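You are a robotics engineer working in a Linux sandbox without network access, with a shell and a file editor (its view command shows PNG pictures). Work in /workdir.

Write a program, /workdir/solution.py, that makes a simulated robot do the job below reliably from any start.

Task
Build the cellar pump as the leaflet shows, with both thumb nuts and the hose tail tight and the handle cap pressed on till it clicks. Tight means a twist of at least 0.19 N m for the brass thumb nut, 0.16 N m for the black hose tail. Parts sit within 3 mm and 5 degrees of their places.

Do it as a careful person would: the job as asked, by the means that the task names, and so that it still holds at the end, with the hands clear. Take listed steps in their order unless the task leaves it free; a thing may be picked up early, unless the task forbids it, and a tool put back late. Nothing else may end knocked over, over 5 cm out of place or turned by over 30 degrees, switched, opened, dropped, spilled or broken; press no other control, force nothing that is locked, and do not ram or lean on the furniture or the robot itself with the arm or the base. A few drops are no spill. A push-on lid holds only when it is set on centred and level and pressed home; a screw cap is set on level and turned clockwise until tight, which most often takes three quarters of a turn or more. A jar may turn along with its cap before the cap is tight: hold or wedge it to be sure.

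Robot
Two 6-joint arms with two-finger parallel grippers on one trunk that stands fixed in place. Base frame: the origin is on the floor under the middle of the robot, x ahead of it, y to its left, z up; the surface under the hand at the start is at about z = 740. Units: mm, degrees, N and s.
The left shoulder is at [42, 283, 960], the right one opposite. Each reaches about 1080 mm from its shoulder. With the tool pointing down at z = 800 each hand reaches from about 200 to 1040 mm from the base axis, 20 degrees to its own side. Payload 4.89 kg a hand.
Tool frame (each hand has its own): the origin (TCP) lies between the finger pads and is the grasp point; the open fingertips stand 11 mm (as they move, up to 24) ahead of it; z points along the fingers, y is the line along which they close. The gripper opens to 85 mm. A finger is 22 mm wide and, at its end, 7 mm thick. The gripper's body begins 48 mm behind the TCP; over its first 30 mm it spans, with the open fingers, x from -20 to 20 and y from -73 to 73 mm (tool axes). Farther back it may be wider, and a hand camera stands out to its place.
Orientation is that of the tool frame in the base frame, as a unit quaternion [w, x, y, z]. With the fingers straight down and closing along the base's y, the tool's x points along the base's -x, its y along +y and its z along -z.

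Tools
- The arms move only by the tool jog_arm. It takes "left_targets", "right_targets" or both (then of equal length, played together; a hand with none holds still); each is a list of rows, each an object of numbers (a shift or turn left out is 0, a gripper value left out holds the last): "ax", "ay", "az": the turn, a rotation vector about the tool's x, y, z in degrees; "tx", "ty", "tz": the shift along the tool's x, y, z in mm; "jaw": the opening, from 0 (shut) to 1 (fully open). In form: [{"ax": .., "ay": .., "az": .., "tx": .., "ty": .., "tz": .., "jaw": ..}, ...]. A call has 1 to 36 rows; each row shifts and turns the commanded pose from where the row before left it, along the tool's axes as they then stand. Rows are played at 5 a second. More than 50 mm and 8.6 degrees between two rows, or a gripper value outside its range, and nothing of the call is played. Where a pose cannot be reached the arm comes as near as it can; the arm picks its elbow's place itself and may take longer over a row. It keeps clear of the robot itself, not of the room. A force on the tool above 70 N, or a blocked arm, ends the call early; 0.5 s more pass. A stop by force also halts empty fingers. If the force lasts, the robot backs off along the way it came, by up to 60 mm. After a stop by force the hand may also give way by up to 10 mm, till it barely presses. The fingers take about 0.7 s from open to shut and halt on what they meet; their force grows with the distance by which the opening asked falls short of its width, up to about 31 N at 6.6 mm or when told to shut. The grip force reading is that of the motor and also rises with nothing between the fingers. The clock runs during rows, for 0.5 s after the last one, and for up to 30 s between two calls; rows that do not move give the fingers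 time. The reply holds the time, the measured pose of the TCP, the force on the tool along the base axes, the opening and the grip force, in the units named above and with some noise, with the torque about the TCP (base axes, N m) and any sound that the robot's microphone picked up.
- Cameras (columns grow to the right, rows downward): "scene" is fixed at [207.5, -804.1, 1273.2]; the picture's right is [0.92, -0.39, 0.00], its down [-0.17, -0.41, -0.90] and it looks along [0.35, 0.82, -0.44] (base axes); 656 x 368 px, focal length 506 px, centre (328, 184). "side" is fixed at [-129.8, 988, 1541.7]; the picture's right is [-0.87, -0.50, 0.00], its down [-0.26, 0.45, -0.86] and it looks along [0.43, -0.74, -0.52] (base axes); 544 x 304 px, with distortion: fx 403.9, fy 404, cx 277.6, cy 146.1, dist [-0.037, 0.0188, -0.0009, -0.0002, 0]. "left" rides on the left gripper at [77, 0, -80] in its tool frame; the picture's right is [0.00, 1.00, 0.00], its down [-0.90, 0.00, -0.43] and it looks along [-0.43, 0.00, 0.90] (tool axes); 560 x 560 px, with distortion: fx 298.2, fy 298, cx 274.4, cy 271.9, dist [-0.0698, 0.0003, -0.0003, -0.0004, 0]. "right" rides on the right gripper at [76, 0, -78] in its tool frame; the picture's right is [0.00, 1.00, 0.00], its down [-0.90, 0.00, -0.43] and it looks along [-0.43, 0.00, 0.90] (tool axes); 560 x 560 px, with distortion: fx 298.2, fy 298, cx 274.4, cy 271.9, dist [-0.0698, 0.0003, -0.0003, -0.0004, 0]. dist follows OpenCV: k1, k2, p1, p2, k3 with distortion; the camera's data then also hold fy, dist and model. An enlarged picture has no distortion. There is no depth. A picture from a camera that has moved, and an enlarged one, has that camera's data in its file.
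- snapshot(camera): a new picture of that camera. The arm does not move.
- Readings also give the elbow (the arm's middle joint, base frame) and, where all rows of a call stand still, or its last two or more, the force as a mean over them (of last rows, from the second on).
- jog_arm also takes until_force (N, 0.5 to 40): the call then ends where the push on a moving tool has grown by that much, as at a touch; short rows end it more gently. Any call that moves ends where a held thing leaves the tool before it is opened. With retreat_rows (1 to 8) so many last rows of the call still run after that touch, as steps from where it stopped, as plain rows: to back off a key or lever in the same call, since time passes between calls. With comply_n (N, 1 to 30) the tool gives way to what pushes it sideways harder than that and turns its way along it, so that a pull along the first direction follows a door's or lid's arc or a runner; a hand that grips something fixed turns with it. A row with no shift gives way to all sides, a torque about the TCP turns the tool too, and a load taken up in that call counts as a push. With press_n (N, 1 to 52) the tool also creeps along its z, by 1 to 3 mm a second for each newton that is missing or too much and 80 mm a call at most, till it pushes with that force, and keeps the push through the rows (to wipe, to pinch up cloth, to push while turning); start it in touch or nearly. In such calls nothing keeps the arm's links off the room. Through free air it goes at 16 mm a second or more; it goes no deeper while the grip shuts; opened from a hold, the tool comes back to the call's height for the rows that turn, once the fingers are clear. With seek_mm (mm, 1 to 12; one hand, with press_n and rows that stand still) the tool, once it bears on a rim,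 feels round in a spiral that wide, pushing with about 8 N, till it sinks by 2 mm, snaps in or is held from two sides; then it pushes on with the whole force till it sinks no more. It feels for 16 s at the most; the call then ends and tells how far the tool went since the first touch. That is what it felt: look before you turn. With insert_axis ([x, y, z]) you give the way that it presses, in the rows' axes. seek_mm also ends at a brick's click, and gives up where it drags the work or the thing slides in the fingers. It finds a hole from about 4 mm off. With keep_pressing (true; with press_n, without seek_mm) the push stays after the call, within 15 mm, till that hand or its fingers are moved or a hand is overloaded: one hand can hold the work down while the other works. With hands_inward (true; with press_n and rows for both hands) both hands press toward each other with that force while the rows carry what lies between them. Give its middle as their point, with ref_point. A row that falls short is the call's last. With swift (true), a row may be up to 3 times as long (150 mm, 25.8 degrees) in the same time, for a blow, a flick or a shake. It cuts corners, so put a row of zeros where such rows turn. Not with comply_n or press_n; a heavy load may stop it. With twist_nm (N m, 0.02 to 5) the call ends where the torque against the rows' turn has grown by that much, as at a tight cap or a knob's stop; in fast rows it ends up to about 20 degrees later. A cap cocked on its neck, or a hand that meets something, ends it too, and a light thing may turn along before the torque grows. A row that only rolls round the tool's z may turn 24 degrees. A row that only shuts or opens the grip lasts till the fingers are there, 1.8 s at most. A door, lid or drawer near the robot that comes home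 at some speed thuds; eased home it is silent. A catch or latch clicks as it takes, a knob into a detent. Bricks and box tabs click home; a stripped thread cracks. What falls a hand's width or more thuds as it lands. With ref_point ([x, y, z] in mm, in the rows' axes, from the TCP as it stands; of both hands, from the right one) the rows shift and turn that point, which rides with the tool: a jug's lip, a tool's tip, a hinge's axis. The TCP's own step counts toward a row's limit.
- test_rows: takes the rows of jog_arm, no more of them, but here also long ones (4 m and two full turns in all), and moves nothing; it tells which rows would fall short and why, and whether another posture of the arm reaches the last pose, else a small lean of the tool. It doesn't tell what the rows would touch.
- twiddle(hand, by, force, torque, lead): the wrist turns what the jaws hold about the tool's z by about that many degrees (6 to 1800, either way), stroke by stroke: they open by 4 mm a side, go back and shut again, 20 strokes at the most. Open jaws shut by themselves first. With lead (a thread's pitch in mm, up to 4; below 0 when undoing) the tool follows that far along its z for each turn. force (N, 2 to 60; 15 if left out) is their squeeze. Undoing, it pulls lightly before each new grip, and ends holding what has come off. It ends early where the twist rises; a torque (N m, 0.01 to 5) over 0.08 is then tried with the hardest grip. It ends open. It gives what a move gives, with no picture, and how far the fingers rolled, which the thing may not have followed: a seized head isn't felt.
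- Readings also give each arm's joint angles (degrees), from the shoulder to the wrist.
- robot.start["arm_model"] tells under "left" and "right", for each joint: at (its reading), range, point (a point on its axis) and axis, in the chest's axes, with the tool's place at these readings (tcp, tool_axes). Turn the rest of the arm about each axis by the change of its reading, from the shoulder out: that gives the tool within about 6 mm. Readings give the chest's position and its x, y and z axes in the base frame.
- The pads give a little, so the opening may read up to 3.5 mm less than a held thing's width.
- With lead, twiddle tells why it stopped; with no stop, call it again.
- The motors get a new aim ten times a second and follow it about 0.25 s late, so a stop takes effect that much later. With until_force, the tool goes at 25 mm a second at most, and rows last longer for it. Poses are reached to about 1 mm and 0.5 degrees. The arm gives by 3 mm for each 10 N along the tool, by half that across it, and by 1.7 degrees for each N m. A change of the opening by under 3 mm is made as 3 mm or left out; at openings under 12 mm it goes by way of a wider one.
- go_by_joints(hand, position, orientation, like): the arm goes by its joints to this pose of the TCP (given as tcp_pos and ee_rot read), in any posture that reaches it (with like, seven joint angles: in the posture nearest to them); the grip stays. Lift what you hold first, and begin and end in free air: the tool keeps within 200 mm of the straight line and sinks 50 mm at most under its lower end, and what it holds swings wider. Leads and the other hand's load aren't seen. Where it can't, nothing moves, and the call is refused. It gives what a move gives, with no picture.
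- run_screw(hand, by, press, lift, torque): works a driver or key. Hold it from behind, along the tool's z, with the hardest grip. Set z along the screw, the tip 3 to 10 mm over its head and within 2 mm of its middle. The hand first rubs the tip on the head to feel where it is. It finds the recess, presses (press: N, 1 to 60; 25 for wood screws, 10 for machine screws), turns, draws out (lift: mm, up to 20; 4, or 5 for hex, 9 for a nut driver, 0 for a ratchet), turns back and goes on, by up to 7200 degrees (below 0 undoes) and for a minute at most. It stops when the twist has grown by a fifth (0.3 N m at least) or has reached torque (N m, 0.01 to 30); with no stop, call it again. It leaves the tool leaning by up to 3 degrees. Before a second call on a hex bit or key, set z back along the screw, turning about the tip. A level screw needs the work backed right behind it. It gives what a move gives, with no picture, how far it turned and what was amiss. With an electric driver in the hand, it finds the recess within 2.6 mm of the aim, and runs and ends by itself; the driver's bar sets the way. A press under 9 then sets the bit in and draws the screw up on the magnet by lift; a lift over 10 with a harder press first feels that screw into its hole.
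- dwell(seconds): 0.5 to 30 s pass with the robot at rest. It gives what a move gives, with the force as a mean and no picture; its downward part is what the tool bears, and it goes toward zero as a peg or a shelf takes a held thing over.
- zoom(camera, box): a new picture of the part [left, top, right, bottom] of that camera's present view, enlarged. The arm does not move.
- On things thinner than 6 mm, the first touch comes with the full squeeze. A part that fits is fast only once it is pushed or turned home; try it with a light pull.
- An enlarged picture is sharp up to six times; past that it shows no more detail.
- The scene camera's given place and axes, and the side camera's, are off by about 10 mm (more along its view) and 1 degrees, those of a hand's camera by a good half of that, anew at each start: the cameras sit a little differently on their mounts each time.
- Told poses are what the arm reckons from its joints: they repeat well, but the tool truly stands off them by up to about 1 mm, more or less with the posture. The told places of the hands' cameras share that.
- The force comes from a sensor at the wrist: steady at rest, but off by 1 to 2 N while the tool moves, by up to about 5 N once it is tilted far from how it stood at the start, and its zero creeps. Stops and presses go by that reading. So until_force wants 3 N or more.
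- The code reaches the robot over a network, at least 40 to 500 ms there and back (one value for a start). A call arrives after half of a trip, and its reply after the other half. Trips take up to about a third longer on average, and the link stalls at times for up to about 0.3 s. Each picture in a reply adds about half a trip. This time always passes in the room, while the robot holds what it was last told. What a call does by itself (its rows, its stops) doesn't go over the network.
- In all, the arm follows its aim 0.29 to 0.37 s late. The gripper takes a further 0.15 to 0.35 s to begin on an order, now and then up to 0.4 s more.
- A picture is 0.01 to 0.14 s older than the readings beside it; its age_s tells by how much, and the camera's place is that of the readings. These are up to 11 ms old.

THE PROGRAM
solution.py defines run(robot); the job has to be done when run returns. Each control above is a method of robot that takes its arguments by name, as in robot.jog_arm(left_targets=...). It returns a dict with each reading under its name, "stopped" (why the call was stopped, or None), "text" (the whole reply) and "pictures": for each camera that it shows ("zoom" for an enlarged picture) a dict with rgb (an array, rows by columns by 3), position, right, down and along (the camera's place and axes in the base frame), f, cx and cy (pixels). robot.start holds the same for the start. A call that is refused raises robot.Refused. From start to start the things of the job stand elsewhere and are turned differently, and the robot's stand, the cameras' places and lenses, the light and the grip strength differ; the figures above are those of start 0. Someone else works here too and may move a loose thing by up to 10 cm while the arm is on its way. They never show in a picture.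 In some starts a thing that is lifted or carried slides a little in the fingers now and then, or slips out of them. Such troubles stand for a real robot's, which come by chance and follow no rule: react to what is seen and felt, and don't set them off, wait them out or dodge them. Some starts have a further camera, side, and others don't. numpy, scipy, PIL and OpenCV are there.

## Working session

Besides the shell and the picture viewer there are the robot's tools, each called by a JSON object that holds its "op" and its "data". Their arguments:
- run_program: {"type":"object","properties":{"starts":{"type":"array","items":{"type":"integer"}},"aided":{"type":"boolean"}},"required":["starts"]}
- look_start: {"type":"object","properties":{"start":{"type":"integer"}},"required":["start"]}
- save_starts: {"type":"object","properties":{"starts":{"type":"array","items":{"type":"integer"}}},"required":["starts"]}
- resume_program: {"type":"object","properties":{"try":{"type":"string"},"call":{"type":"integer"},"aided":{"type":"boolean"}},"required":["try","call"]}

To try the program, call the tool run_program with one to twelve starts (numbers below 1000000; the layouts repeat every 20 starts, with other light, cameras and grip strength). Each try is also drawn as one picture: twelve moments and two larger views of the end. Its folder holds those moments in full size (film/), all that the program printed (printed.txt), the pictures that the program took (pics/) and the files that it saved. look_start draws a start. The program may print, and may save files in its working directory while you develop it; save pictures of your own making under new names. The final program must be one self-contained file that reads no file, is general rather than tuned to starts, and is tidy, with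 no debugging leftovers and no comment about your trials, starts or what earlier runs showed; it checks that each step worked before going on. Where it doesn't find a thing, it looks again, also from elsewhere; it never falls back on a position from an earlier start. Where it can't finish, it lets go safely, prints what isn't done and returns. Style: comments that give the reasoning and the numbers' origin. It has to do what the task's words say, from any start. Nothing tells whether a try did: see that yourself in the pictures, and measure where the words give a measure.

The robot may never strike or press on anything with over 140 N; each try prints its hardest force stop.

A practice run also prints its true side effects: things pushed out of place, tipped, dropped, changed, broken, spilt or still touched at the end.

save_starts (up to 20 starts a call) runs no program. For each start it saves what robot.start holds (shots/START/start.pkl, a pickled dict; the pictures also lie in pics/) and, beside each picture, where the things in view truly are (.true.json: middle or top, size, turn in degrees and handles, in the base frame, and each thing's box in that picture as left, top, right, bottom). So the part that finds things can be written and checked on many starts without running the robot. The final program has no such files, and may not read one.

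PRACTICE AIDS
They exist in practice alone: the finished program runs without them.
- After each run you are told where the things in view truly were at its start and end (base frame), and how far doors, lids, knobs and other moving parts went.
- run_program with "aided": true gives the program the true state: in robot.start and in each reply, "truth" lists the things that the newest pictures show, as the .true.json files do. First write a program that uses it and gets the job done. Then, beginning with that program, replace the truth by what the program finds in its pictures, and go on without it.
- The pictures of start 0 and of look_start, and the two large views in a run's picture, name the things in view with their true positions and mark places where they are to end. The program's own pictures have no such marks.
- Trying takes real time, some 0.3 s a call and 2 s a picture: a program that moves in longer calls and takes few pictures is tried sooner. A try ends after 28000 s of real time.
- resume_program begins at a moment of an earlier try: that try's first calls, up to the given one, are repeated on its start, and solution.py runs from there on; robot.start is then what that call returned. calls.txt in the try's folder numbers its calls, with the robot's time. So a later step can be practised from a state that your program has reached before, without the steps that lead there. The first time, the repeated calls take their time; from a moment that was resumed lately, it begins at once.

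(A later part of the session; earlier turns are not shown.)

```bash
cd /workdir/dev; cat p3_vision.py
```

```text
# ------------------------------------------------------------------ pictures and model fitting


def gradients(rgb, blur):
    """The products xx, xy and yy of a picture's slopes. The root lifts the faint edges within black parts."""
    smooth = cv2.GaussianBlur(np.sqrt(rgb.astype(np.float32) + 20) * 20, (0, 0), blur)
    gx = cv2.Sobel(smooth, cv2.CV_32F, 1, 0, scale=0.125)
    gy = cv2.Sobel(smooth, cv2.CV_32F, 0, 1, scale=0.125)
    return np.dstack([(gx * gx).mean(2), (gx * gy).mean(2), (gy * gy).mean(2)])


class View:
    """One undistorted picture with its camera's pose (x right, y down, z along the view)."""

    def __init__(self, picture, correction=np.eye(4)):
        self.told = np.eye(4)
        axes = np.column_stack([picture['right'], picture['down'], picture['along']])
        self.told[:3, :3] = Rotation.from_matrix(axes).as_matrix()
        self.told[:3, 3] = picture['position']
        self.camera = self.told @ correction
        # Pixel i covers i to i + 1 in the camera's data; arrays index its middle.
        self.f, self.centre = picture['f'], np.array([picture['cx'], picture['cy']]) - 0.5
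        self.rgb = np.ascontiguousarray(picture['rgb'])
        self.size = np.array(self.rgb.shape[1::-1])
        self.tensor = gradients(self.rgb, 1.0)
        self.grain = float(np.sqrt(np.median(self.tensor[..., 0] + self.tensor[..., 2])))

    @property
    def eye(self):
        return self.camera[:3, 3]

    def pixels(self, points):
        p = place(inv(self.camera), points)
        return self.centre + self.f * p[..., :2] / np.maximum(p[..., 2:], 1e-3)

    def scale(self, point):
        """Pixels to the millimetre at this point."""
        return self.f / place(inv(self.camera), point)[2]

    def shows(self, points, border=3):
        uv = self.pixels(points)
        return ((uv > border) & (uv < self.size - 1 - border)).all(-1)

    def on_plane(self, pixel, z):
        ray = self.camera[:3, :3] @ np.r_[(np.asarray(pixel) - self.centre) / self.f, 1.0]
        return self.eye + ray * (z - self.eye[2]) / ray[2]

    def seen_edges(self, solids, T, step, screens=()):
        """The model's edge points and directions, in its own frame, that this picture can show."""
        eye = place(inv(T), self.eye)
        points, tangents = edges(solids, eye, step)
        keep = self.shows(place(T, points))
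        for others, at in [(solids, T), *screens]:
            local = inv(at) @ T
            keep[keep] = ~hidden(others, place(local, points[keep]), place(local, eye))
        return points[keep], tangents[keep]

    def normals(self, points, tangents):
        along = unit(self.pixels(points + 0.1 * tangents) - self.pixels(points))
        return np.c_[-along[:, 1], along[:, 0]]

    def strength(self, uv, normals):
        """How much more the picture changes across an edge than along it, at these pixels."""
        uv = uv.astype(np.float32)
        xx, xy, yy = np.moveaxis(cv2.remap(self.tensor, uv[..., 0], uv[..., 1], cv2.INTER_LINEAR), -1, 0)
        nx, ny = normals[:, :1], normals[:, 1:]
        across = np.maximum(xx * nx * nx + 2 * xy * nx * ny + yy * ny * ny, 0)
        return np.sqrt(across) - 2 * np.sqrt(np.maximum(xx + yy - across, 0))

    def match(self, points, tangents, sigma):
        """For each model point the offset (px) to the picture's edges within about sigma (px),
        how sure that is (0 to 1), and the change of the offset with the point's place."""
        uv, normals = self.pixels(points), self.normals(points, tangents)
        offsets = np.arange(-np.ceil(3 * sigma + 1), np.ceil(3 * sigma + 1) + 1)
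        s = self.strength(uv[:, None] + normals[:, None] * offsets[:, None], normals)
        left, middle, right = s[:, :-2], s[:, 1:-1], s[:, 2:]
        peak = (middle > left) & (middle >= right) & (middle > 0)
        where = offsets[1:-1] + 0.5 * (left - right) / np.minimum(left - 2 * middle + right, -1e-6)
        where = np.where(peak, where, 0)
        clear = middle ** 2 / (middle ** 2 + (2.5 * self.grain + 0.4) ** 2)
        weight = peak * clear * np.exp(-0.5 * (where / sigma) ** 2)
        p = place(inv(self.camera), points)
        slope = np.c_[normals, -(normals * p[:, :2]).sum(1) / p[:, 2]] * (self.f / p[:, 2:])
        return ((weight * where).sum(1) / (weight.sum(1) + 1e-9), weight.max(1),
                slope @ self.camera[:3, :3].T)


# One picture tells little of a thing's distance and lean, and clutter draws a fit astray. So each
# is held to what the thing can do, in mm along three axes and degrees about them:
LEVEL = ((8, 8, 0.2), (0.1, 0.1, 8))  # slide and turn on what it stands on,
RESTING = ((3, 3, 1), 4)  # also lean a little,
FREE = (2, 3)  # be a little off in any way,
GUIDED = ((0.5, 0.5, 3), (1.5, 1.5, 3))  # stay high on the pump,
PINCHED = ((0.5, 0.4, 2), (0.5, 2, 1))  # slide and swing between the pads (tool axes).


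def fit(solids, T, views, reach, trust, screens=(), axes=np.eye(3)):
    """Moves a model from pose T till its edges lie on those in the views.

    Edges are first sought about `reach` mm round the model's, then ever closer. `trust` tells
    how far (mm, degrees; one number or one for each of the axes) the true pose may be from T, and
    holds what the views leave open.
    Gives the pose and the share of the model's edges that each view bears out."""
    start = T
    root = np.kron(np.eye(2), axes) / np.concatenate([np.broadcast_to(each, 3) for each in trust])
    stiffness = root @ root.T
    sigmas = np.geomspace(reach, 0.2, int(2.5 * np.log(reach / 0.2)) + 2)
    for stage, sigma in enumerate(sigmas):
        if stage % 3 == 0:
            steps = [max(0.6, 3.5 / view.scale(T[:3, 3])) for view in views]
            seen = [view.seen_edges(solids, T, step, screens) for view, step in zip(views, steps)]
            if sum(len(points) for points, _ in seen) < 12:
                return T, [0.0] * len(views)
            middle = np.vstack([points for points, _ in seen]).mean(0)
        for _ in range(3):
            pivot = place(T, middle)
            normal = stiffness.copy()
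            pull = stiffness @ np.r_[place(start, middle) - pivot, rotvec(start @ inv(T))]
            support = []
            for view, step, (points, tangents) in zip(views, steps, seen):
                if len(points) < 6:
                    support.append(0.0)
                    continue
                points, scale = place(T, points), view.scale(pivot)
                offset, sure, slope = view.match(points, tangents @ T[:3, :3].T, max(sigma * scale, 0.9))
                rows = np.c_[slope, np.radians(np.cross(points - pivot, slope))]
                # Each 5 mm of edge counts as one measurement, good to 0.1 mm plus 0.3 px.
                weight = sure * step / 5 / ((0.1 + 0.3 * sigma) * scale + 0.3) ** 2
                normal += rows.T @ (rows * weight[:, None])
                pull += rows.T @ (weight * offset)
                support.append(float(sure.mean()))
            move = np.linalg.solve(normal, pull)
            T = shift(*move[:3]) @ about(pivot, turn(*move[3:])) @ T
    return T, support


# Hue (degrees), saturation, and brightness against the picture's upper quartile, each from and to. They
# are wide, for any light; the wood has hues of 28 to 43 and a saturation of 0.4 at most.
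COLOURS = {'yellow': (40, 70, 0.5, 1, 0.3, 9), 'brass': (28, 100, 0.22, 1, 0.2, 9),
           'red': (335, 375, 0.3, 1, 0.1, 9), 'green': (95, 170, 0.25, 1, 0.2, 9),
           'blue': (205, 240, 0.45, 1, 0.3, 9), 'black': (0, 360, 0, 0.5, 0, 0.65),
           'steel': (0, 360, 0, 0.33, 0.4, 9), 'white': (0, 360, 0, 0.25, 0.8, 9)}


@lru_cache(maxsize=None)
def outline(part, azimuth, elevation):
    """A part's visible edge points and their directions, as seen from afar."""
    eye = part.middle + place(turn(z=azimuth) @ turn(y=-elevation), [450, 0, 0])
    points, tangents = edges(part.solids, eye, max(2.0, part.radius / 8))
    seen = ~hidden(part.solids, points, eye)
    return points[seen], tangents[seen]


class Sketch:
    """A view at about a pixel to the millimetre, as maps of colours and of edges in eight
    directions, over which the outline of a part can be slid. The hand's own fingers are left out."""

    def __init__(self, view, hand):
        self.view, self.shrink = view, min(1.0, 1.1 / view.scale(view.on_plane(view.size / 2, TABLE)))
        rgb = cv2.resize(view.rgb, None, fx=self.shrink, fy=self.shrink, interpolation=cv2.INTER_AREA)
        self.size = np.array(rgb.shape[1::-1])
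        self.open = 1 - self.cover([place(hand.tool, solid.skin(100)) for solid in fingers(round(hand.gap))[1:]])
        self.smooth = cv2.blur(rgb, (2, 2)).astype(np.float32) / 255
        self.hsv = cv2.cvtColor(self.smooth, cv2.COLOR_RGB2HSV)
        self.hsv[..., 2] /= np.percentile(self.hsv[..., 2], 75)
        xx, xy, yy = np.moveaxis(gradients(rgb, 0.8), -1, 0)
        floor = 2 * np.sqrt(np.median(xx + yy)) + 2.5
        maps = []
        for a in np.arange(8) * np.pi / 8:
            across = np.maximum(xx * np.cos(a) ** 2 + xy * np.sin(2 * a) + yy * np.sin(a) ** 2, 0)
            edge = np.maximum(np.sqrt(across) - 1.2 * np.sqrt(np.maximum(xx + yy - across, 0)), 0) ** 2
            maps.append(cv2.GaussianBlur(cv2.dilate(edge / (edge + floor ** 2), np.ones((3, 3))), (0, 0), 1.0))
        # Clutter, which has edges every way, counts for less.
        self.maps = (np.array(maps) - 0.5 * np.mean(maps, axis=0)) * self.open
        self.masks = {}

    def pixels(self, points):
        return (self.view.pixels(points) + 0.5) * self.shrink - 0.5

    def cover(self, clouds):
        """A map that is 1 within the outline of each cloud of points."""
        inside = np.zeros(self.size[::-1], np.uint8)
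        for points in clouds:
            cv2.fillConvexPoly(inside, cv2.convexHull(np.clip(self.pixels(points), -5000, 5000).astype(np.int32)), 1)
        return inside

    def news(self, before, clouds):
        """A copy that keeps only what has changed since an earlier sketch from the same place, and
        what lies at these clouds of points. The two may be 2 px apart, and differ in exposure."""
        old, near = cv2.resize(before.smooth, tuple(self.size)), np.ones((5, 5))
        old *= np.median(self.smooth / (old + 0.01), axis=(0, 1))
        changed = np.maximum(self.smooth - cv2.dilate(old, near), cv2.erode(old, near) - self.smooth).max(2) > 0.06
        keep = cv2.dilate(cv2.medianBlur(changed.astype(np.uint8), 3) | self.cover(clouds), near, iterations=3)
        fresh = copy(self)
        fresh.open, fresh.maps, fresh.masks = self.open * keep, self.maps * keep, {}
        return fresh

    def spread(self, points, steps):
        """Rows and columns of these points when they are shifted by each of the steps, both ways."""
        u, v = np.round(self.pixels(points)).astype(int).T
        return (np.clip(v[:, None, None] + steps[:, None], 0, self.size[1] - 1),
                np.clip(u[:, None, None] + steps, 0, self.size[0] - 1))

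    def mask(self, colour):
        if colour not in self.masks:
            hue0, hue1, sat0, sat1, value0, value1 = COLOURS[colour]
            hue, sat, value = np.moveaxis(self.hsv, -1, 0)
            self.masks[colour] = self.open * (((hue - hue0) % 360 <= hue1 - hue0) & (sat >= sat0) & (sat <= sat1)
                                              & (value >= value0) & (value <= value1)).astype(np.float32)
        return self.masks[colour]

    def area(self, colour, point, reach):
        """How many square mm of this colour show within `reach` of a point."""
        scale = self.view.scale(point) * self.shrink
        (u0, v0), (u1, v1) = (np.maximum(self.pixels(point) + way * reach * scale, 0).astype(int) for way in (-1, 1))
        return self.mask(colour)[v0:v1, u0:u1].sum() / scale ** 2

    def coloured(self, part, T, steps=np.array([0])):
        """From 0.2 to 1, how well the picture has a part's colour where it would be."""
        share = self.mask(part.colour)[self.spread(place(T, part.few), steps)].mean(0)
        return np.minimum(1, 0.2 + share / part.share)

    def slide(self, part, T, reach):
        """Slides a part from pose T by up to `reach` mm, on the level, to where its outline and its
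        colour suit the picture best. Gives a mark for that (up to about 0.6) and the pose."""
        sight = place(inv(T), self.view.eye) - part.middle
        azimuth, elevation = heading(sight), 10 * round(9 - angle(sight, UP) / 10)
        if part.period:
            points, tangents = outline(part, 20 * round(azimuth % part.period / 20), elevation)
            facing = T @ turn(z=azimuth - azimuth % part.period)
        else:
            points, tangents = outline(part, 0, elevation)
            facing = T @ turn(z=azimuth)
        points, middle = place(facing, points), place(T, part.middle)
        normals = self.view.normals(points, tangents @ facing[:3, :3].T)
        directions = np.round(np.arctan2(normals[:, 1], normals[:, 0]) * 8 / np.pi).astype(int) % 8
        scale = self.view.scale(middle) * self.shrink
        steps = np.arange(-round(reach * scale), round(reach * scale) + 1, 2 if reach > 8 else 1)
        marks = (self.maps[(directions[:, None, None], *self.spread(points, steps))].mean(0)
                 * self.coloured(part, T, steps))
        row, column = np.unravel_index(marks.argmax(), marks.shape)
        moved = self.view.on_plane(self.view.pixels(middle) + steps[[column, row]] / self.shrink, middle[2])
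        T = shift(*moved - middle) @ T
        return marks.max() * self.view.shows(place(T, part.few), 0).mean() ** 2, T


def search(part, sketches, spots, poses, free=lambda T: True):
    """The four likeliest poses of a part within 20 mm of these spots, the best first. poses(spot)
    tells how it may lie there, and free(T) whether there is room for it. The second pass takes up
    the best places anew, as the ground there may be higher or lower than at the spots."""
    for reach, distinct in ((20, (25, 360)), (7, (15, 25))):
        found, best = [], []
        for spot in spots:
            showing = [sketch for sketch in sketches if sketch.view.shows(spot, 0)
                       and sketch.area(part.colour, spot, 20 + part.radius / 2) > part.share * part.area / 4]
            if showing:
                found += [sketch.slide(part, T, reach) for T in poses(spot) for sketch in showing]
        for _, T in best_first(found)[:400]:
            if len(best) < 4 and all((np.array(part.apart(T, other)) > distinct).any() for other in best) and free(T):
                best.append(T)
        spots = [place(T, part.middle) for T in best]
    return best
```

```bash
cd /workdir/dev; cat p4_hand.py
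```

```text
# ------------------------------------------------------------------ one arm with its gripper and camera

DOWN = turn(y=180)  # fingers straight down, the camera on the side of the robot
ROW_KEYS = ('tx', 'ty', 'tz', 'ax', 'ay', 'az')
STILL = {'tx': 0.0}
GIVE = np.array([0.15, 0.15, 0.3])  # mm that the tool gives for each newton, along its axes
# Joint limits that keep clear of the stretched and the folded elbow, of the wrist's flip and of
# the hand meeting its own forearm.
SOFT_LIMITS = np.array([(-160, 160), (-85, 105), (-1, 1), (10, 155), (0, 200), (20, 160), (-168, 168)])


class Trouble(Exception):
    """Something did not go as planned; the step is taken up again from a new look."""


def opening(gap):
    return {'jaw': float(np.clip(gap / 85, 0, 1))}


def posture(T):
    """A tool pose as place, lean from straight down (two numbers) and turn about its own axis."""
    lean = swing(-UP, T[:3, 2])
    return np.r_[T[:3, 3], rotvec(lean)[:2], heading((inv(lean) @ T @ DOWN)[:3, 0])]


def tool_at(x, y, z, lean_x=0.0, lean_y=0.0, yaw=0.0):
    return shift(x, y, z) @ turn(lean_x, lean_y) @ turn(z=yaw) @ DOWN


class Hand:
    def __init__(self, robot, side):
        self.robot, self.side = robot, side
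        self.sign = 1 if side == 'left' else -1
        self.read(robot.start)
        model = robot.start['arm_model'][side]
        self.zero, self.pivots, self.axes = (np.array(model[k], float) for k in ('at', 'point', 'axis'))
        self.pivots += robot.start['chest position']
        self.zero_tool = self.aim = self.tool
        ranges = np.array(model['range'], float)
        self.limits = np.maximum(SOFT_LIMITS[:, 0], ranges[:, 0]), np.minimum(SOFT_LIMITS[:, 1], ranges[:, 1])
        self.lens = robot.start['pictures'][side]
        self.mount = inv(self.tool) @ View(self.lens).told
        self.correction = np.eye(4)  # from the camera's told pose to its true one
        self.clicked = False  # whether a click was heard while this hand moved

    def read(self, reply):
        w, *xyz = reply[f'{self.side}_ee_rot']
        self.tool = shift(*reply[f'{self.side}_tcp_pos'])
        self.tool[:3, :3] = Rotation.from_quat([*xyz, w]).as_matrix()
        self.joints = np.array(reply[f'{self.side}_joint angles'], float)
        self.force = np.array(reply[f'{self.side}_ft_force'], float)
        self.torque = np.array(reply[f'{self.side}_ft_torque'], float)
        self.gap = float(reply[f'{self.side}_finger_gap'])
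        self.squeeze = float(reply[f'{self.side}_gripper_force'])
        return reply

    # ---- kinematics

    def chain(self, joints):
        """The tool's pose, and a point on each joint's axis and its direction."""
        T, pivots, axes = np.eye(4), [], []
        for pivot, axis, change in zip(self.pivots, self.axes, joints - self.zero):
            pivots.append(place(T, pivot))
            axes.append(T[:3, :3] @ axis)
            step = turn(*axis * change)
            step[:3, 3] = pivot - step[:3, :3] @ pivot
            T = T @ step
        return T @ self.zero_tool, np.array(pivots), np.array(axes)

    def bones(self, joints):
        """Points along the middle of the forearm, the wrist and the gripper."""
        T, pivots, _ = self.chain(joints)
        corners = [*pivots[3:], T[:3, 3]]
        return np.vstack([np.linspace(a, b, 8) for a, b in zip(corners, corners[1:])])

    def solve(self, goal, joints):
        """The joint angles for a pose near to that of the given ones; None if there are none."""
        for _ in range(12):
            T, pivots, axes = self.chain(joints)
            spin = cv2.Rodrigues(goal[:3, :3] @ T[:3, :3].T)[0].ravel()
            error = np.r_[goal[:3, 3] - T[:3, 3], 200 * spin]
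            if norm(error) < 2:
                return joints
            J = np.c_[np.cross(axes, T[:3, 3] - pivots), 200 * axes].T
            change = np.degrees(J.T @ np.linalg.solve(J @ J.T + 25 * np.eye(6), error))
            joints = joints + change * min(1.0, 25 / np.abs(change).max())
        return None

    def line(self, start, joints, goal):
        """A straight way from start to goal, as (first posture, last posture, last joints), turning
        whichever way round the wrist allows; None if the arm cannot follow it."""
        a, b = posture(start), posture(goal)
        short = wrap(b[5] - a[5])
        slack = np.minimum(self.limits[0], joints - 1), np.maximum(self.limits[1], joints + 1)
        for yaw in (short, short - np.copysign(360, short)):
            b[5], q = a[5] + yaw, joints
            count = 1 + int(max(norm((b - a)[:3]) / 90, norm((b - a)[3:5]) / 15, abs(yaw) / 45))
            for u in np.arange(1, count + 1) / count:
                q = self.solve(tool_at(*a + (b - a) * u), q)
                if q is None or (q < slack[0]).any() or (q > slack[1]).any():
                    break
            else:
                return a, b.copy(), q
        return None

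    def reach(self, goal):
        """The joint angles at a pose, coming from where the arm stood at first; None if out of reach."""
        way = self.line(self.zero_tool, self.zero, goal)
        return None if way is None else way[2]

    def eased(self, goal):
        """The pose, or if that is too far out, the same with the tool leaning back as little as will do."""
        axis = unit(np.cross(goal[:3, 3] - self.pivots[0], UP))
        poses = (about(goal[:3, 3], turn(*axis * lean)) @ goal for lean in (0, 8, 16, 24))
        return next((T for T in poses if self.reach(T) is not None), goal)

    # ---- moving

    def jog(self, rows, **options):
        reply = self.robot.jog_arm(**{f'{self.side}_targets': rows}, **options)
        self.follow(rows, reply)
        return reply

    def follow(self, rows, reply):
        """Keeps track of the commanded pose, on which the next rows build. The arm comes to rest
        up to 0.5 mm off it, so one reading tells it only roughly."""
        self.read(reply)
        self.clicked |= any(sound in str(reply.get('heard')) for sound in ('snap', 'click'))
        start = self.aim
        for row in rows:
            step = [row.get(key, 0.0) for key in ROW_KEYS]
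            self.aim = self.aim @ shift(*step[:3]) @ turn(*step[3:])
        relaxed = self.tool @ shift(*-GIVE * (self.force @ self.tool[:3, :3]) * (norm(self.force) > 3))
        off = inv(self.aim) @ relaxed
        lost = reply['stopped'] or norm(off[:3, 3]) > 2 or norm(rotvec(off)) > 1
        far = norm(self.aim[:3, 3] - start[:3, 3]) > 100
        self.aim = relaxed if lost else (self.aim @ shift(*off[:3, 3] * (0.8 if far else 0.3))
                                         @ turn(*rotvec(off) * 0.3))

    def rows_through(self, poses, start=None):
        steps = [inv(a) @ b for a, b in zip([self.aim if start is None else start, *poses], poses)]
        return [dict(zip(ROW_KEYS, map(float, np.r_[step[:3, 3], rotvec(step)]))) for step in steps]

    def glide(self, stops, speed=1.0):
        """A pose for each row of a way through free air: straight from stop to stop, easing in and
        out, at up to 80 mm and 18 degrees a row."""
        poses, at, joints = [], self.aim, self.joints
        for stop in stops:
            way = self.line(at, joints, stop)
            if way is None:
                raise Trouble(f'the {self.side} arm cannot reach a pose')
            a, b, joints = way
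            length = max(norm((b - a)[:3]) / 80, (norm((b - a)[3:5]) + abs(b[5] - a[5])) / 18) / speed
            pace, at = np.array([0.25]), stop
            while pace.sum() < length:
                row = np.arange(len(pace) + 1)
                pace = np.minimum(1, 0.25 + 0.35 * np.minimum(row, row[::-1]))
            poses += [tool_at(*a + (b - a) * u) for u in np.cumsum(pace) / pace.sum()]
        return poses

    def go(self, *stops, speed=1.0, gap=None):
        """Moves through the stops; the fingers take this opening on the way."""
        play({self: self.glide(stops, speed)}, gap)

    def settle(self, goal, within=0.6):
        """Goes to the goal, and again till the readings have it close enough across the tool."""
        for _ in range(4):
            if norm((inv(goal) @ self.tool)[:3, 3] * [1, 1, 0.4]) < within and norm(rotvec(inv(goal) @ self.tool)) < 0.5:
                break
            self.go(goal)

    def feel(self, force, *legs):
        """Moves along legs, each a goal and the mm to a row, till the push has grown by `force`.
        Tells whether it has. A stop takes 0.35 s, in which 1.5 mm a row add 9 N."""
        poses, start = [], self.aim
        for goal, step in legs:
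            rest = inv(start) @ goal
            count = 1 + int(max(norm(rest[:3, 3]) / step, norm(rotvec(rest)) / 4))
            poses += [start @ shift(*rest[:3, 3] * u) @ turn(*rotvec(rest) * u)
                      for u in np.arange(1, count + 1) / count]
            start = goal
        return any(self.jog(self.rows_through(poses[first:first + 35]) + [STILL], until_force=force)['stopped']
                   for first in range(0, len(poses), 35))

    def jaws(self, gap, *stops):
        """Opens or shuts the fingers, and when they are there goes through the stops."""
        self.jog([opening(gap), *self.rows_through(self.glide(stops, 0.4)), STILL])

    def holds(self, width):
        """Whether there is a thing this wide between the fingers; even the soft seal takes 1 N."""
        return abs(self.gap - width) < 3.8 and self.squeeze > 0.45

    # ---- looking

    def camera_over(self, point, away, lean_x=0.0, lean_y=0.0, yaw=0.0, inward=0.0):
        """The tool pose from which the camera sees the point `away` mm off: straight along the
        tool, or by `inward` degrees toward the fingers."""
        sight = place(turn(y=-inward), UP * away)
        return tool_at(*point, lean_x, lean_y, yaw) @ shift(*-self.mount[:3, 3] - sight)

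    def eye(self, tool=None):
        return ((self.tool if tool is None else tool) @ self.mount @ self.correction)[:3, 3]

    def look(self, points, border=8.0):
        """An enlarged picture of the room round these points."""
        p = place(inv(self.tool @ self.mount @ self.correction), np.atleast_2d(points))
        depth = np.maximum(p[:, 2:], 20)
        xy = np.clip(p[:, :2] / depth, -1.2, 1.2)
        bent = xy * (1 + self.lens['dist'][0] * (xy * xy).sum(1, keepdims=True))
        uv = [self.lens['cx'], self.lens['cy']] + self.lens['f'] * bent
        side = min(self.lens['rgb'].shape[:2])
        # Past six times an enlarged picture shows no more.
        half = np.clip(np.ptp(uv, axis=0).max() / 2 + border * self.lens['f'] / depth.mean(),
                       side / 11, side / 2)
        middle = np.clip((uv.min(0) + uv.max(0)) / 2, half, side - half)
        return self.picture([int(round(c)) for c in (*middle - half, *middle + half)])

    def picture(self, frame):
        return View(self.robot.zoom(camera=self.side, box=frame)['pictures']['zoom'], self.correction)


def play(ways, gap=None):
    """Plays the poses of one hand or of both together, 35 rows to a call."""
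    longest = max(map(len, ways.values()))
    for first in range(0, longest, 35):
        count = min(35, longest - first) + 1
        rows = {hand: (hand.rows_through(poses[first:first + 35]) + [STILL] * count)[:count]
                for hand, poses in ways.items()}
        for hand in ways if gap else ():
            rows[hand][count // 3] = {**rows[hand][count // 3], **opening(gap)}
        robot = next(iter(ways)).robot
        reply = robot.jog_arm(swift=True, **{f'{hand.side}_targets': rows[hand] for hand in ways})
        for hand in ways:
            hand.follow(rows[hand], reply)
        if reply['stopped']:
            raise Trouble(f"an arm was stopped: {reply['stopped']}")
```

```bash
cd /workdir/dev; cat p5_bench.py
```

```text
# ------------------------------------------------------------------ the leaflet's steps

# A model in the right place has half of its edges or more borne out, one in a wrong place a quarter.
SURE, LIKELY, FAINT = 0.5, 0.33, 0.2


class Piece:
    """One step of the leaflet: a part, where it belongs, how it is held for that, and where it is."""

    def __init__(self, part, seat, entry, tip, width, bears=0.0, guide=None, spins=range(0, 360, 15),
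                 size=None, twist=None, pitch=None, wrench=None):
        self.part, self.name = part, part.name
        self.seat = shift(*seat)  # its place in the foot's frame
        self.entry = entry  # how far above that it first meets the pump
        self.bears = bears  # and how far above that it stops sliding on
        self.tip, self.width = tip, width  # the fingertips' height on it, and its width there
        self.size = size or width  # its width there when the fingers do not squeeze it
        self.guide = guide  # the piece that guides it, if that is not the foot
        self.spins = spins  # the ways round in which the fingers may take it
        self.twist, self.pitch = twist, pitch  # if it is screwed on: N m that make it tight, mm a turn
        self.wrench = wrench or (tip, self.size)  # where the fingers take it to turn it
        self.play = bears + 5 if twist else 0.0  # how far above its seat it may be let go
        self.rest = None  # its pose while no hand has it; None while that is not known
        self.mark = 0.0  # how well the pictures bore that out when it was found
        self.hand = self.grasp = None  # the hand that has it, and its pose in that tool's frame
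        self.span = None  # the fingers' opening when they had shut on it
        self.last_seen = None  # where it was let go or went missing
        self.misses = []  # where it was sought from close by in vain
        self.fitted = self.done = False  # whether it is on the pump, and its step finished

    @property
    def pose(self):
        return self.hand.tool @ self.grasp if self.hand else self.rest

    @property
    def shape(self):
        return SQUEEZED_SEAL if self.part is SEAL and self.hand and self.hand.gap < 50 else self.part

    def points(self):
        return place(self.pose, self.shape.skin)

    def opened(self, width):
        """The opening with which the fingers come round it for a grip this wide: 8 mm to spare on each side."""
        return round(min(85, width + self.size - self.width + 16))

    def release(self):
        self.last_seen = place(self.pose, self.part.middle)
        self.rest, self.hand = self.pose, None

    def lose(self):
        self.release()
        self.rest, self.fitted = None, False


def leaflet():
    """Steps 2 to 11; the foot of step 1 stands ready. Each seat is the top of what carries it.
    The first nut comes up twice: it is tightened after the second."""
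    strainer = Piece(STRAINER, (0, 0, 10), 25, 5, 58)
    casing = Piece(CASING, (0, 0, 30), 48, 5, 72, spins=(48, 132, 228, 312))
    shaft = Piece(SHAFT, (0, 0, 14), 20, 46, 6)
    impeller = Piece(IMPELLER, (0, 0, 34), 46, 24, 19.8, guide=shaft)
    seal = Piece(SEAL, (0, 0, 49), 31, -0.5, SEAL_SQUEEZE, 5.0, casing, size=59)
    motor = Piece(MOTOR, (0, 0, 57), 23, 54, 55.8)
    nuts = [Piece(NUT, (x, 0, 63), 15, 5, 25.6, 5.9, twist=0.19, pitch=1.0) for x in (-STUD, STUD)]
    poppet = Piece(POPPET, (0, -OUTLET, 62), 12, 17.5, 9.8, guide=casing)
    tail = Piece(TAIL, (0, -OUTLET, 60), 31, 36, 20.5, 7.5, casing, twist=0.16, pitch=2.5, wrench=(9, 39))
    cap = Piece(CAP, (0, 0, 137), 9, 18, 8, 1.0, motor, spins=(0, 180))
    return [strainer, casing, shaft, impeller, seal, motor, *nuts, nuts[0], poppet, tail, cap]


# ------------------------------------------------------------------ moving about the bench


class Bench:
    """Knows where everything is, and moves the hands clear of it."""

    def __init__(self, robot):
        self.robot = robot
        self.hands = [Hand(robot, 'right'), Hand(robot, 'left')]
        self.steps = leaflet()
        self.pieces = list(dict.fromkeys(self.steps))
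        self.foot = None

    def other(self, hand):
        return self.hands[hand is self.hands[0]]

    def held(self, hand):
        return next((piece for piece in self.pieces if piece.hand is hand), None)

    def clicked(self):
        return any(hand.clicked for hand in self.hands)

    def standing(self, skip=()):
        """The pieces that have been found and are in no hand."""
        return [piece for piece in self.pieces
                if piece.rest is not None and not piece.hand and piece not in skip]

    def loose(self):
        return [piece for piece in self.pieces if not piece.fitted and not piece.hand]

    def ceiling(self):
        """The height that is clear of the loose parts, wherever someone may have moved them."""
        return self.foot[2, 3] + 14 + max([SHAFT_BLOCK.high] + [piece.part.height for piece in self.loose()])

    def room(self, points, skip=(), most=30.0):
        """The least distance from these points to anything on the bench."""
        local = place(inv(self.foot), points)
        least = min(most, distance(BENCH, local).min())
        low = local[:, 2] < 30 + most
        if low.any():
            least = min(least, distance(FIXTURES, local[low]).min())
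        for part, T in [(FOOT, self.foot)] + [(piece.part, piece.rest) for piece in self.standing(skip)]:
            near = norm(points - place(T, part.middle), axis=1) < part.radius + least
            if near.any():
                least = min(least, distance(part.solids, place(inv(T), points[near])).min())
        return float(least)

    def way(self, hand, goal, gap=None):
        """The stops of the lowest way to the goal that crosses the bench above the ceiling and
        keeps 18 mm from everything, or as much as its ends do. None if there is none."""
        piece, start = self.held(hand), hand.tool
        points = gripper_skin(round(hand.gap))
        if piece:
            points = np.vstack([points, place(piece.grasp, piece.shape.skin)])
        elif gap:
            points = np.vstack([points[::2], gripper_skin(round(gap))[::2]])
        ends = [(T[:3, 3], self.room(place(T, points))) for T in (start, goal)]
        ceiling = self.ceiling() - 3

        def free(T):
            at, swept = T[:3, 3], place(T, points)
            if swept[:, 2].min() < ceiling and min(norm((at - end)[:2]) for end, _ in ends) > 15:
                return False
            return self.room(swept, most=19) >= min(18, *(room - 2 + 0.5 * norm((at - end)[:2]) for end, room in ends))

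        low, top = sorted((start[2, 3], goal[2, 3]))
        for height in (low, *np.arange(low + 20, top, 30), *(top + np.arange(0, 240, 30))):
            stops = [hand.eased(shift(z=height - T[2, 3]) @ T) for T in (start, goal) if height > T[2, 3] + 1] + [goal]
            at, joints = start, hand.joints
            for stop in stops:
                line = hand.line(at, joints, stop)
                if line is None:
                    break
                a, b, joints = line
                count = 1 + int(norm((b - a)[:3]) / 15 + norm((b - a)[3:]) / 10)
                if not all(free(tool_at(*a + (b - a) * u)) for u in np.arange(1, count + 1) / count):
                    break
                at = stop
            else:
                return stops
        return None

    def move(self, hand, goal, gap=None):
        """Takes a hand to a pose, by way of its parking place if need be, opening it to `gap`."""
        stops = self.way(hand, goal, gap)
        if stops is None and self.way(hand, self.parking(hand)):
            self.move(hand, self.parking(hand))
            stops = self.way(hand, goal, gap)
        if stops is None:
            raise Trouble(f'there is no free way for the {hand.side} hand')
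        hand.go(*stops, speed=0.6 if self.held(hand) else 1.0, gap=gap)

    def parking(self, hand):
        return tool_at(500, 0.5 * self.foot[1, 3] + hand.sign * 500, self.foot[2, 3] + 280)

    def park(self, hand):
        if norm(hand.tool - self.parking(hand)) > 10:
            self.move(hand, self.parking(hand))

    def travel(self, hand, goal, gap=None):
        """Takes one hand to a pose, with the other out of its way."""
        self.park(self.other(hand))
        self.move(hand, goal, gap)

    # ---- measuring

    def screens(self, skip=()):
        """Everything but the foot that may hide a thing, as (solids, pose)."""
        return ([(piece.shape.solids, piece.pose) for piece in self.pieces
                 if piece.pose is not None and piece not in skip]
                + [(fingers(round(hand.gap)), hand.tool) for hand in self.hands]
                + [(FIXTURES[1:], self.foot)])

    def others(self, piece):
        """The foot, the shaft's block and all other pieces that stand on the bench, as solids."""
        return ([Placed(FOOT.solids + [SHAFT_BLOCK] * (piece.part is not SHAFT), self.foot)]
                + [Placed(other.part.solids, other.rest) for other in self.standing([piece])])

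    def measure(self, piece, at, views, reach, trust):
        """Fits a piece near a pose. Gives how well the best view bears it out, and its pose."""
        screens = self.screens([piece]) + [(FOOT.solids, self.foot)]
        shape, axes = (piece.shape, piece.hand.tool[:3, :3]) if trust is PINCHED else (piece.part, np.eye(3))
        T, support = fit(shape.solids, at, views, reach, trust, screens, axes)
        log('    measure', piece.name, (inv(self.foot) @ T)[:3, 3], rotvec(inv(self.foot) @ swing(UP, T[:3, 2]) @ self.foot)[:2], wrap(heading(T[:3, 0]) - heading(self.foot[:3, 0])), np.array(support))
        return max(support), piece.part.alike(T, at)

    def measure_held(self, piece, views, offset=np.eye(4)):
        """Finds how the piece sits in the fingers now: it may have slid or swung between the pads.
        `offset` takes this arm's poses to those of the views."""
        tool = offset @ piece.hand.tool
        before = tool @ piece.grasp
        support, T = self.measure(piece, before, views, 2.0, PINCHED)
        if support < SURE or piece.part.apart(T, before)[0] > 2:
            pads = place(tool, UP * (tip_depth(piece.hand.gap) - 10))
            slides = [shift(z=-down) @ about(pads, turn(*tool[:3, 1] * tilt))
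                      for down in (-4, 0, 4, 8, 13) for tilt in (0, -8, 8, -18, 18)]
            better, other = best_of(self.measure(piece, slide @ before, views, 2.5, PINCHED) for slide in slides)
            if better > support + 0.1:
                support, T = self.measure(piece, other, views, 1.5, PINCHED)
        log('  held', piece.name, support, (inv(before) @ T)[:3, 3], rotvec(inv(before) @ T))
        if support < LIKELY:
            raise Trouble(f'the {piece.name} is not seen in the fingers')
        piece.grasp = inv(tool) @ T

    def seated(self, piece, T, higher=0.0):
        """Whether a pose is on the seat, or up to so many mm over it. The task allows 3 mm and
        5 degrees; half a mm and a degree of that are kept for the error of the pictures."""
        seat = self.foot @ piece.seat
        off, turned = piece.part.apart(T, shift(z=np.clip(T[2, 3] - seat[2, 3], 0, higher)) @ seat)
        return off < 2.5 and turned < 4

    def sits(self, piece, views, least):
        """The pose of a piece if the views show it on its seat, or on its thread, and bear that
        out well enough; else None. It is also sought higher up, where it may have stuck."""
        seat = piece.part.alike(self.foot @ piece.seat, piece.pose)
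        fits = [self.measure(piece, shift(z=higher) @ seat, views, 2.0, GUIDED)
                for higher in np.arange(0, max(8, piece.play + 1), 3.5)]
        # Long straight edges fit at any height, so a pose off the seat has to fit clearly better.
        _, support, T = best_of((support + 0.1 * self.seated(piece, T, piece.play), support, T) for support, T in fits)
        log('  sits', piece.name, support, (inv(seat) @ T)[:3, 3], rotvec(inv(seat) @ T))
        return T if support > least and self.seated(piece, T, piece.play) else None

    def calibrate(self, hand):
        """Finds how the camera truly sits on the hand, from the foot seen in six postures."""
        seen, middle = [], UP * 25
        for away, lean_x, lean_y, yaw in ((330, 0, 0, 0), (260, 0, -28, 0), (260, -28 * hand.sign, 0, 0),
                                          (230, 0, 0, -75), (230, 0, 0, 75), (230, 0, 0, 0)):
            goal = hand.camera_over(place(self.foot, middle), away, lean_x, lean_y, yaw)
            if hand.reach(goal) is None:
                continue
            self.travel(hand, goal)
            view = hand.look(place(self.foot, FOOT.skin), 20)
            own = [(fingers(round(hand.gap)), hand.tool)]
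            _, T = Sketch(view, hand).slide(FOOT, self.foot, 20)
            T, _ = fit(FOOT.solids, T, [view], 5.0, (8.0, 2.0), own)
            T, (support,) = fit(FOOT.solids, T, [view], 1.5, (8.0, 2.0), own)
            log('calibrate', hand.side, T[:3, 3], rotvec(T), support)
            if support > LIKELY:
                seen.append((view.told, inv(view.camera) @ T))
        if len(seen) < 4:
            raise Trouble('the foot was not seen well enough')

        def unpack(x):
            return shift(*x[:3]) @ turn(*x[3:6]), shift(*x[6:9]) @ self.foot @ turn(*x[9:])

        def misfit(x, felt):
            # The arm's own errors are about 0.3 mm and 0.1 degrees, the mount's 5 mm and 0.5.
            correction, foot = unpack(x)
            poses = [told @ correction @ relative for told, relative in seen]
            return np.concatenate([np.r_[(place(T, middle) - place(foot, middle)) / 0.3,
                                         rotvec(T @ inv(foot)) / 0.1] for T in poses]
                                  + [x[:3] / 5, x[3:6] / 0.5, (foot[2, 3] - np.array(felt)) / 0.05])

        def solve(*felt):
            best = least_squares(misfit, np.zeros(12), loss='soft_l1', f_scale=2.0, args=(felt,))
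            hand.correction, foot = unpack(best.x)
            self.foot = shift(*foot[:3, 3]) @ turn(z=heading(foot[:3, 0]))
            log('  correction', best.x[:6], 'foot', foot[:3, 3], rotvec(foot), 'cost', best.cost)

        # The pictures leave the height open by 2 mm; a light touch on the foot's bush settles it.
        solve()
        touch = tool_at(*place(self.foot, UP * ON_BUSH), yaw=heading(self.foot[:3, 0]))
        self.move(hand, shift(z=70) @ touch)
        hand.jaws(0, shift(z=10) @ touch)
        if not hand.feel(4, (shift(z=-7) @ touch, 0.8)):
            raise Trouble('the foot was not felt where it was seen')
        log('  touch', hand.tool[:3, 3], hand.force)
        solve(hand.tool[2, 3] - ON_BUSH)
        hand.go(shift(z=90) @ touch)

    def pump(self, skip=()):
        """The pump as built so far, in the foot's frame."""
        return FOOT.solids + [Placed(piece.part.solids, inv(self.foot) @ piece.rest)
                              for piece in self.standing(skip) if piece.fitted]

    def watch(self, hand, points):
        """Brings the other hand to where its camera sees these points from the side, as near to
        square to this hand's view as the pump and the fingers allow. Gives the hands that see."""
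        helper, middle = self.other(hand), points.mean(0)
        own, bones = heading(hand.eye() - middle), hand.bones(hand.joints)
        solids = [Placed(self.pump(), self.foot), Placed(fingers(round(hand.gap)), hand.tool)]
        choices = []
        for side in helper.sign * np.arange(50, 151, 20):
            lean = 30 * unit(np.cross(UP, turn(z=side)[:3, 0]))
            goal = helper.camera_over(middle, 330, *lean[:2], side - 180, 30)
            joints = helper.reach(goal)
            if joints is not None and norm(helper.bones(joints)[:, None] - bones, axis=2).min() > 150:
                shown = 1 - hidden(solids, points, helper.eye(goal)).mean()
                choices.append((shown * (0.3 + abs(np.sin(np.radians(side - own)))), goal))
        for _, goal in best_first(choices):
            stops = self.way(helper, goal, 85)
            if stops:
                helper.go(*stops, gap=85)
                return [hand, helper]
        return [hand]

    def survey(self, hands, piece):
        """Pictures of the pump and of a piece at it. An arm's reckoning is off by up to a millimetre,
        so each camera is then shifted till it has the pump where it is known to stand. Gives the
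        views and the shift of the first."""
        corners = place(self.foot, [(x, y, z) for x in (-80, 80) for y in (-45, 45) for z in (0, 40)])
        screens = self.screens([other for other in self.pieces if other.fitted and other is not piece])
        views, shifts = [], []
        for hand in hands:
            view = hand.look(np.vstack([piece.points(), corners]), 3)
            # The nest lets the foot turn by two degrees.
            T, (support,) = fit(self.pump([piece]), self.foot, [view], 2.5, (1.5, (0.05, 0.05, 1.5)), screens)
            log('    survey', hand.side, (inv(self.foot) @ T)[:3, 3], rotvec(inv(self.foot) @ T), support)
            shifts.append(self.foot @ inv(T) if support > LIKELY else np.eye(4))
            view.camera = shifts[-1] @ view.camera
            views.append(view)
        return views, shifts[0]

    def check(self, piece, hands, least):
        """Whether a piece that no hand holds is seen on its seat; if in doubt, it looks from the side too."""
        for _ in range(2):
            T = self.sits(piece, self.survey(hands, piece)[0], least)
            if T is not None:
                piece.rest, piece.fitted = T, True
                return True
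            if len(hands) < 2:
                hands = self.watch(hands[0], place(piece.rest, piece.part.few))
        return False
```

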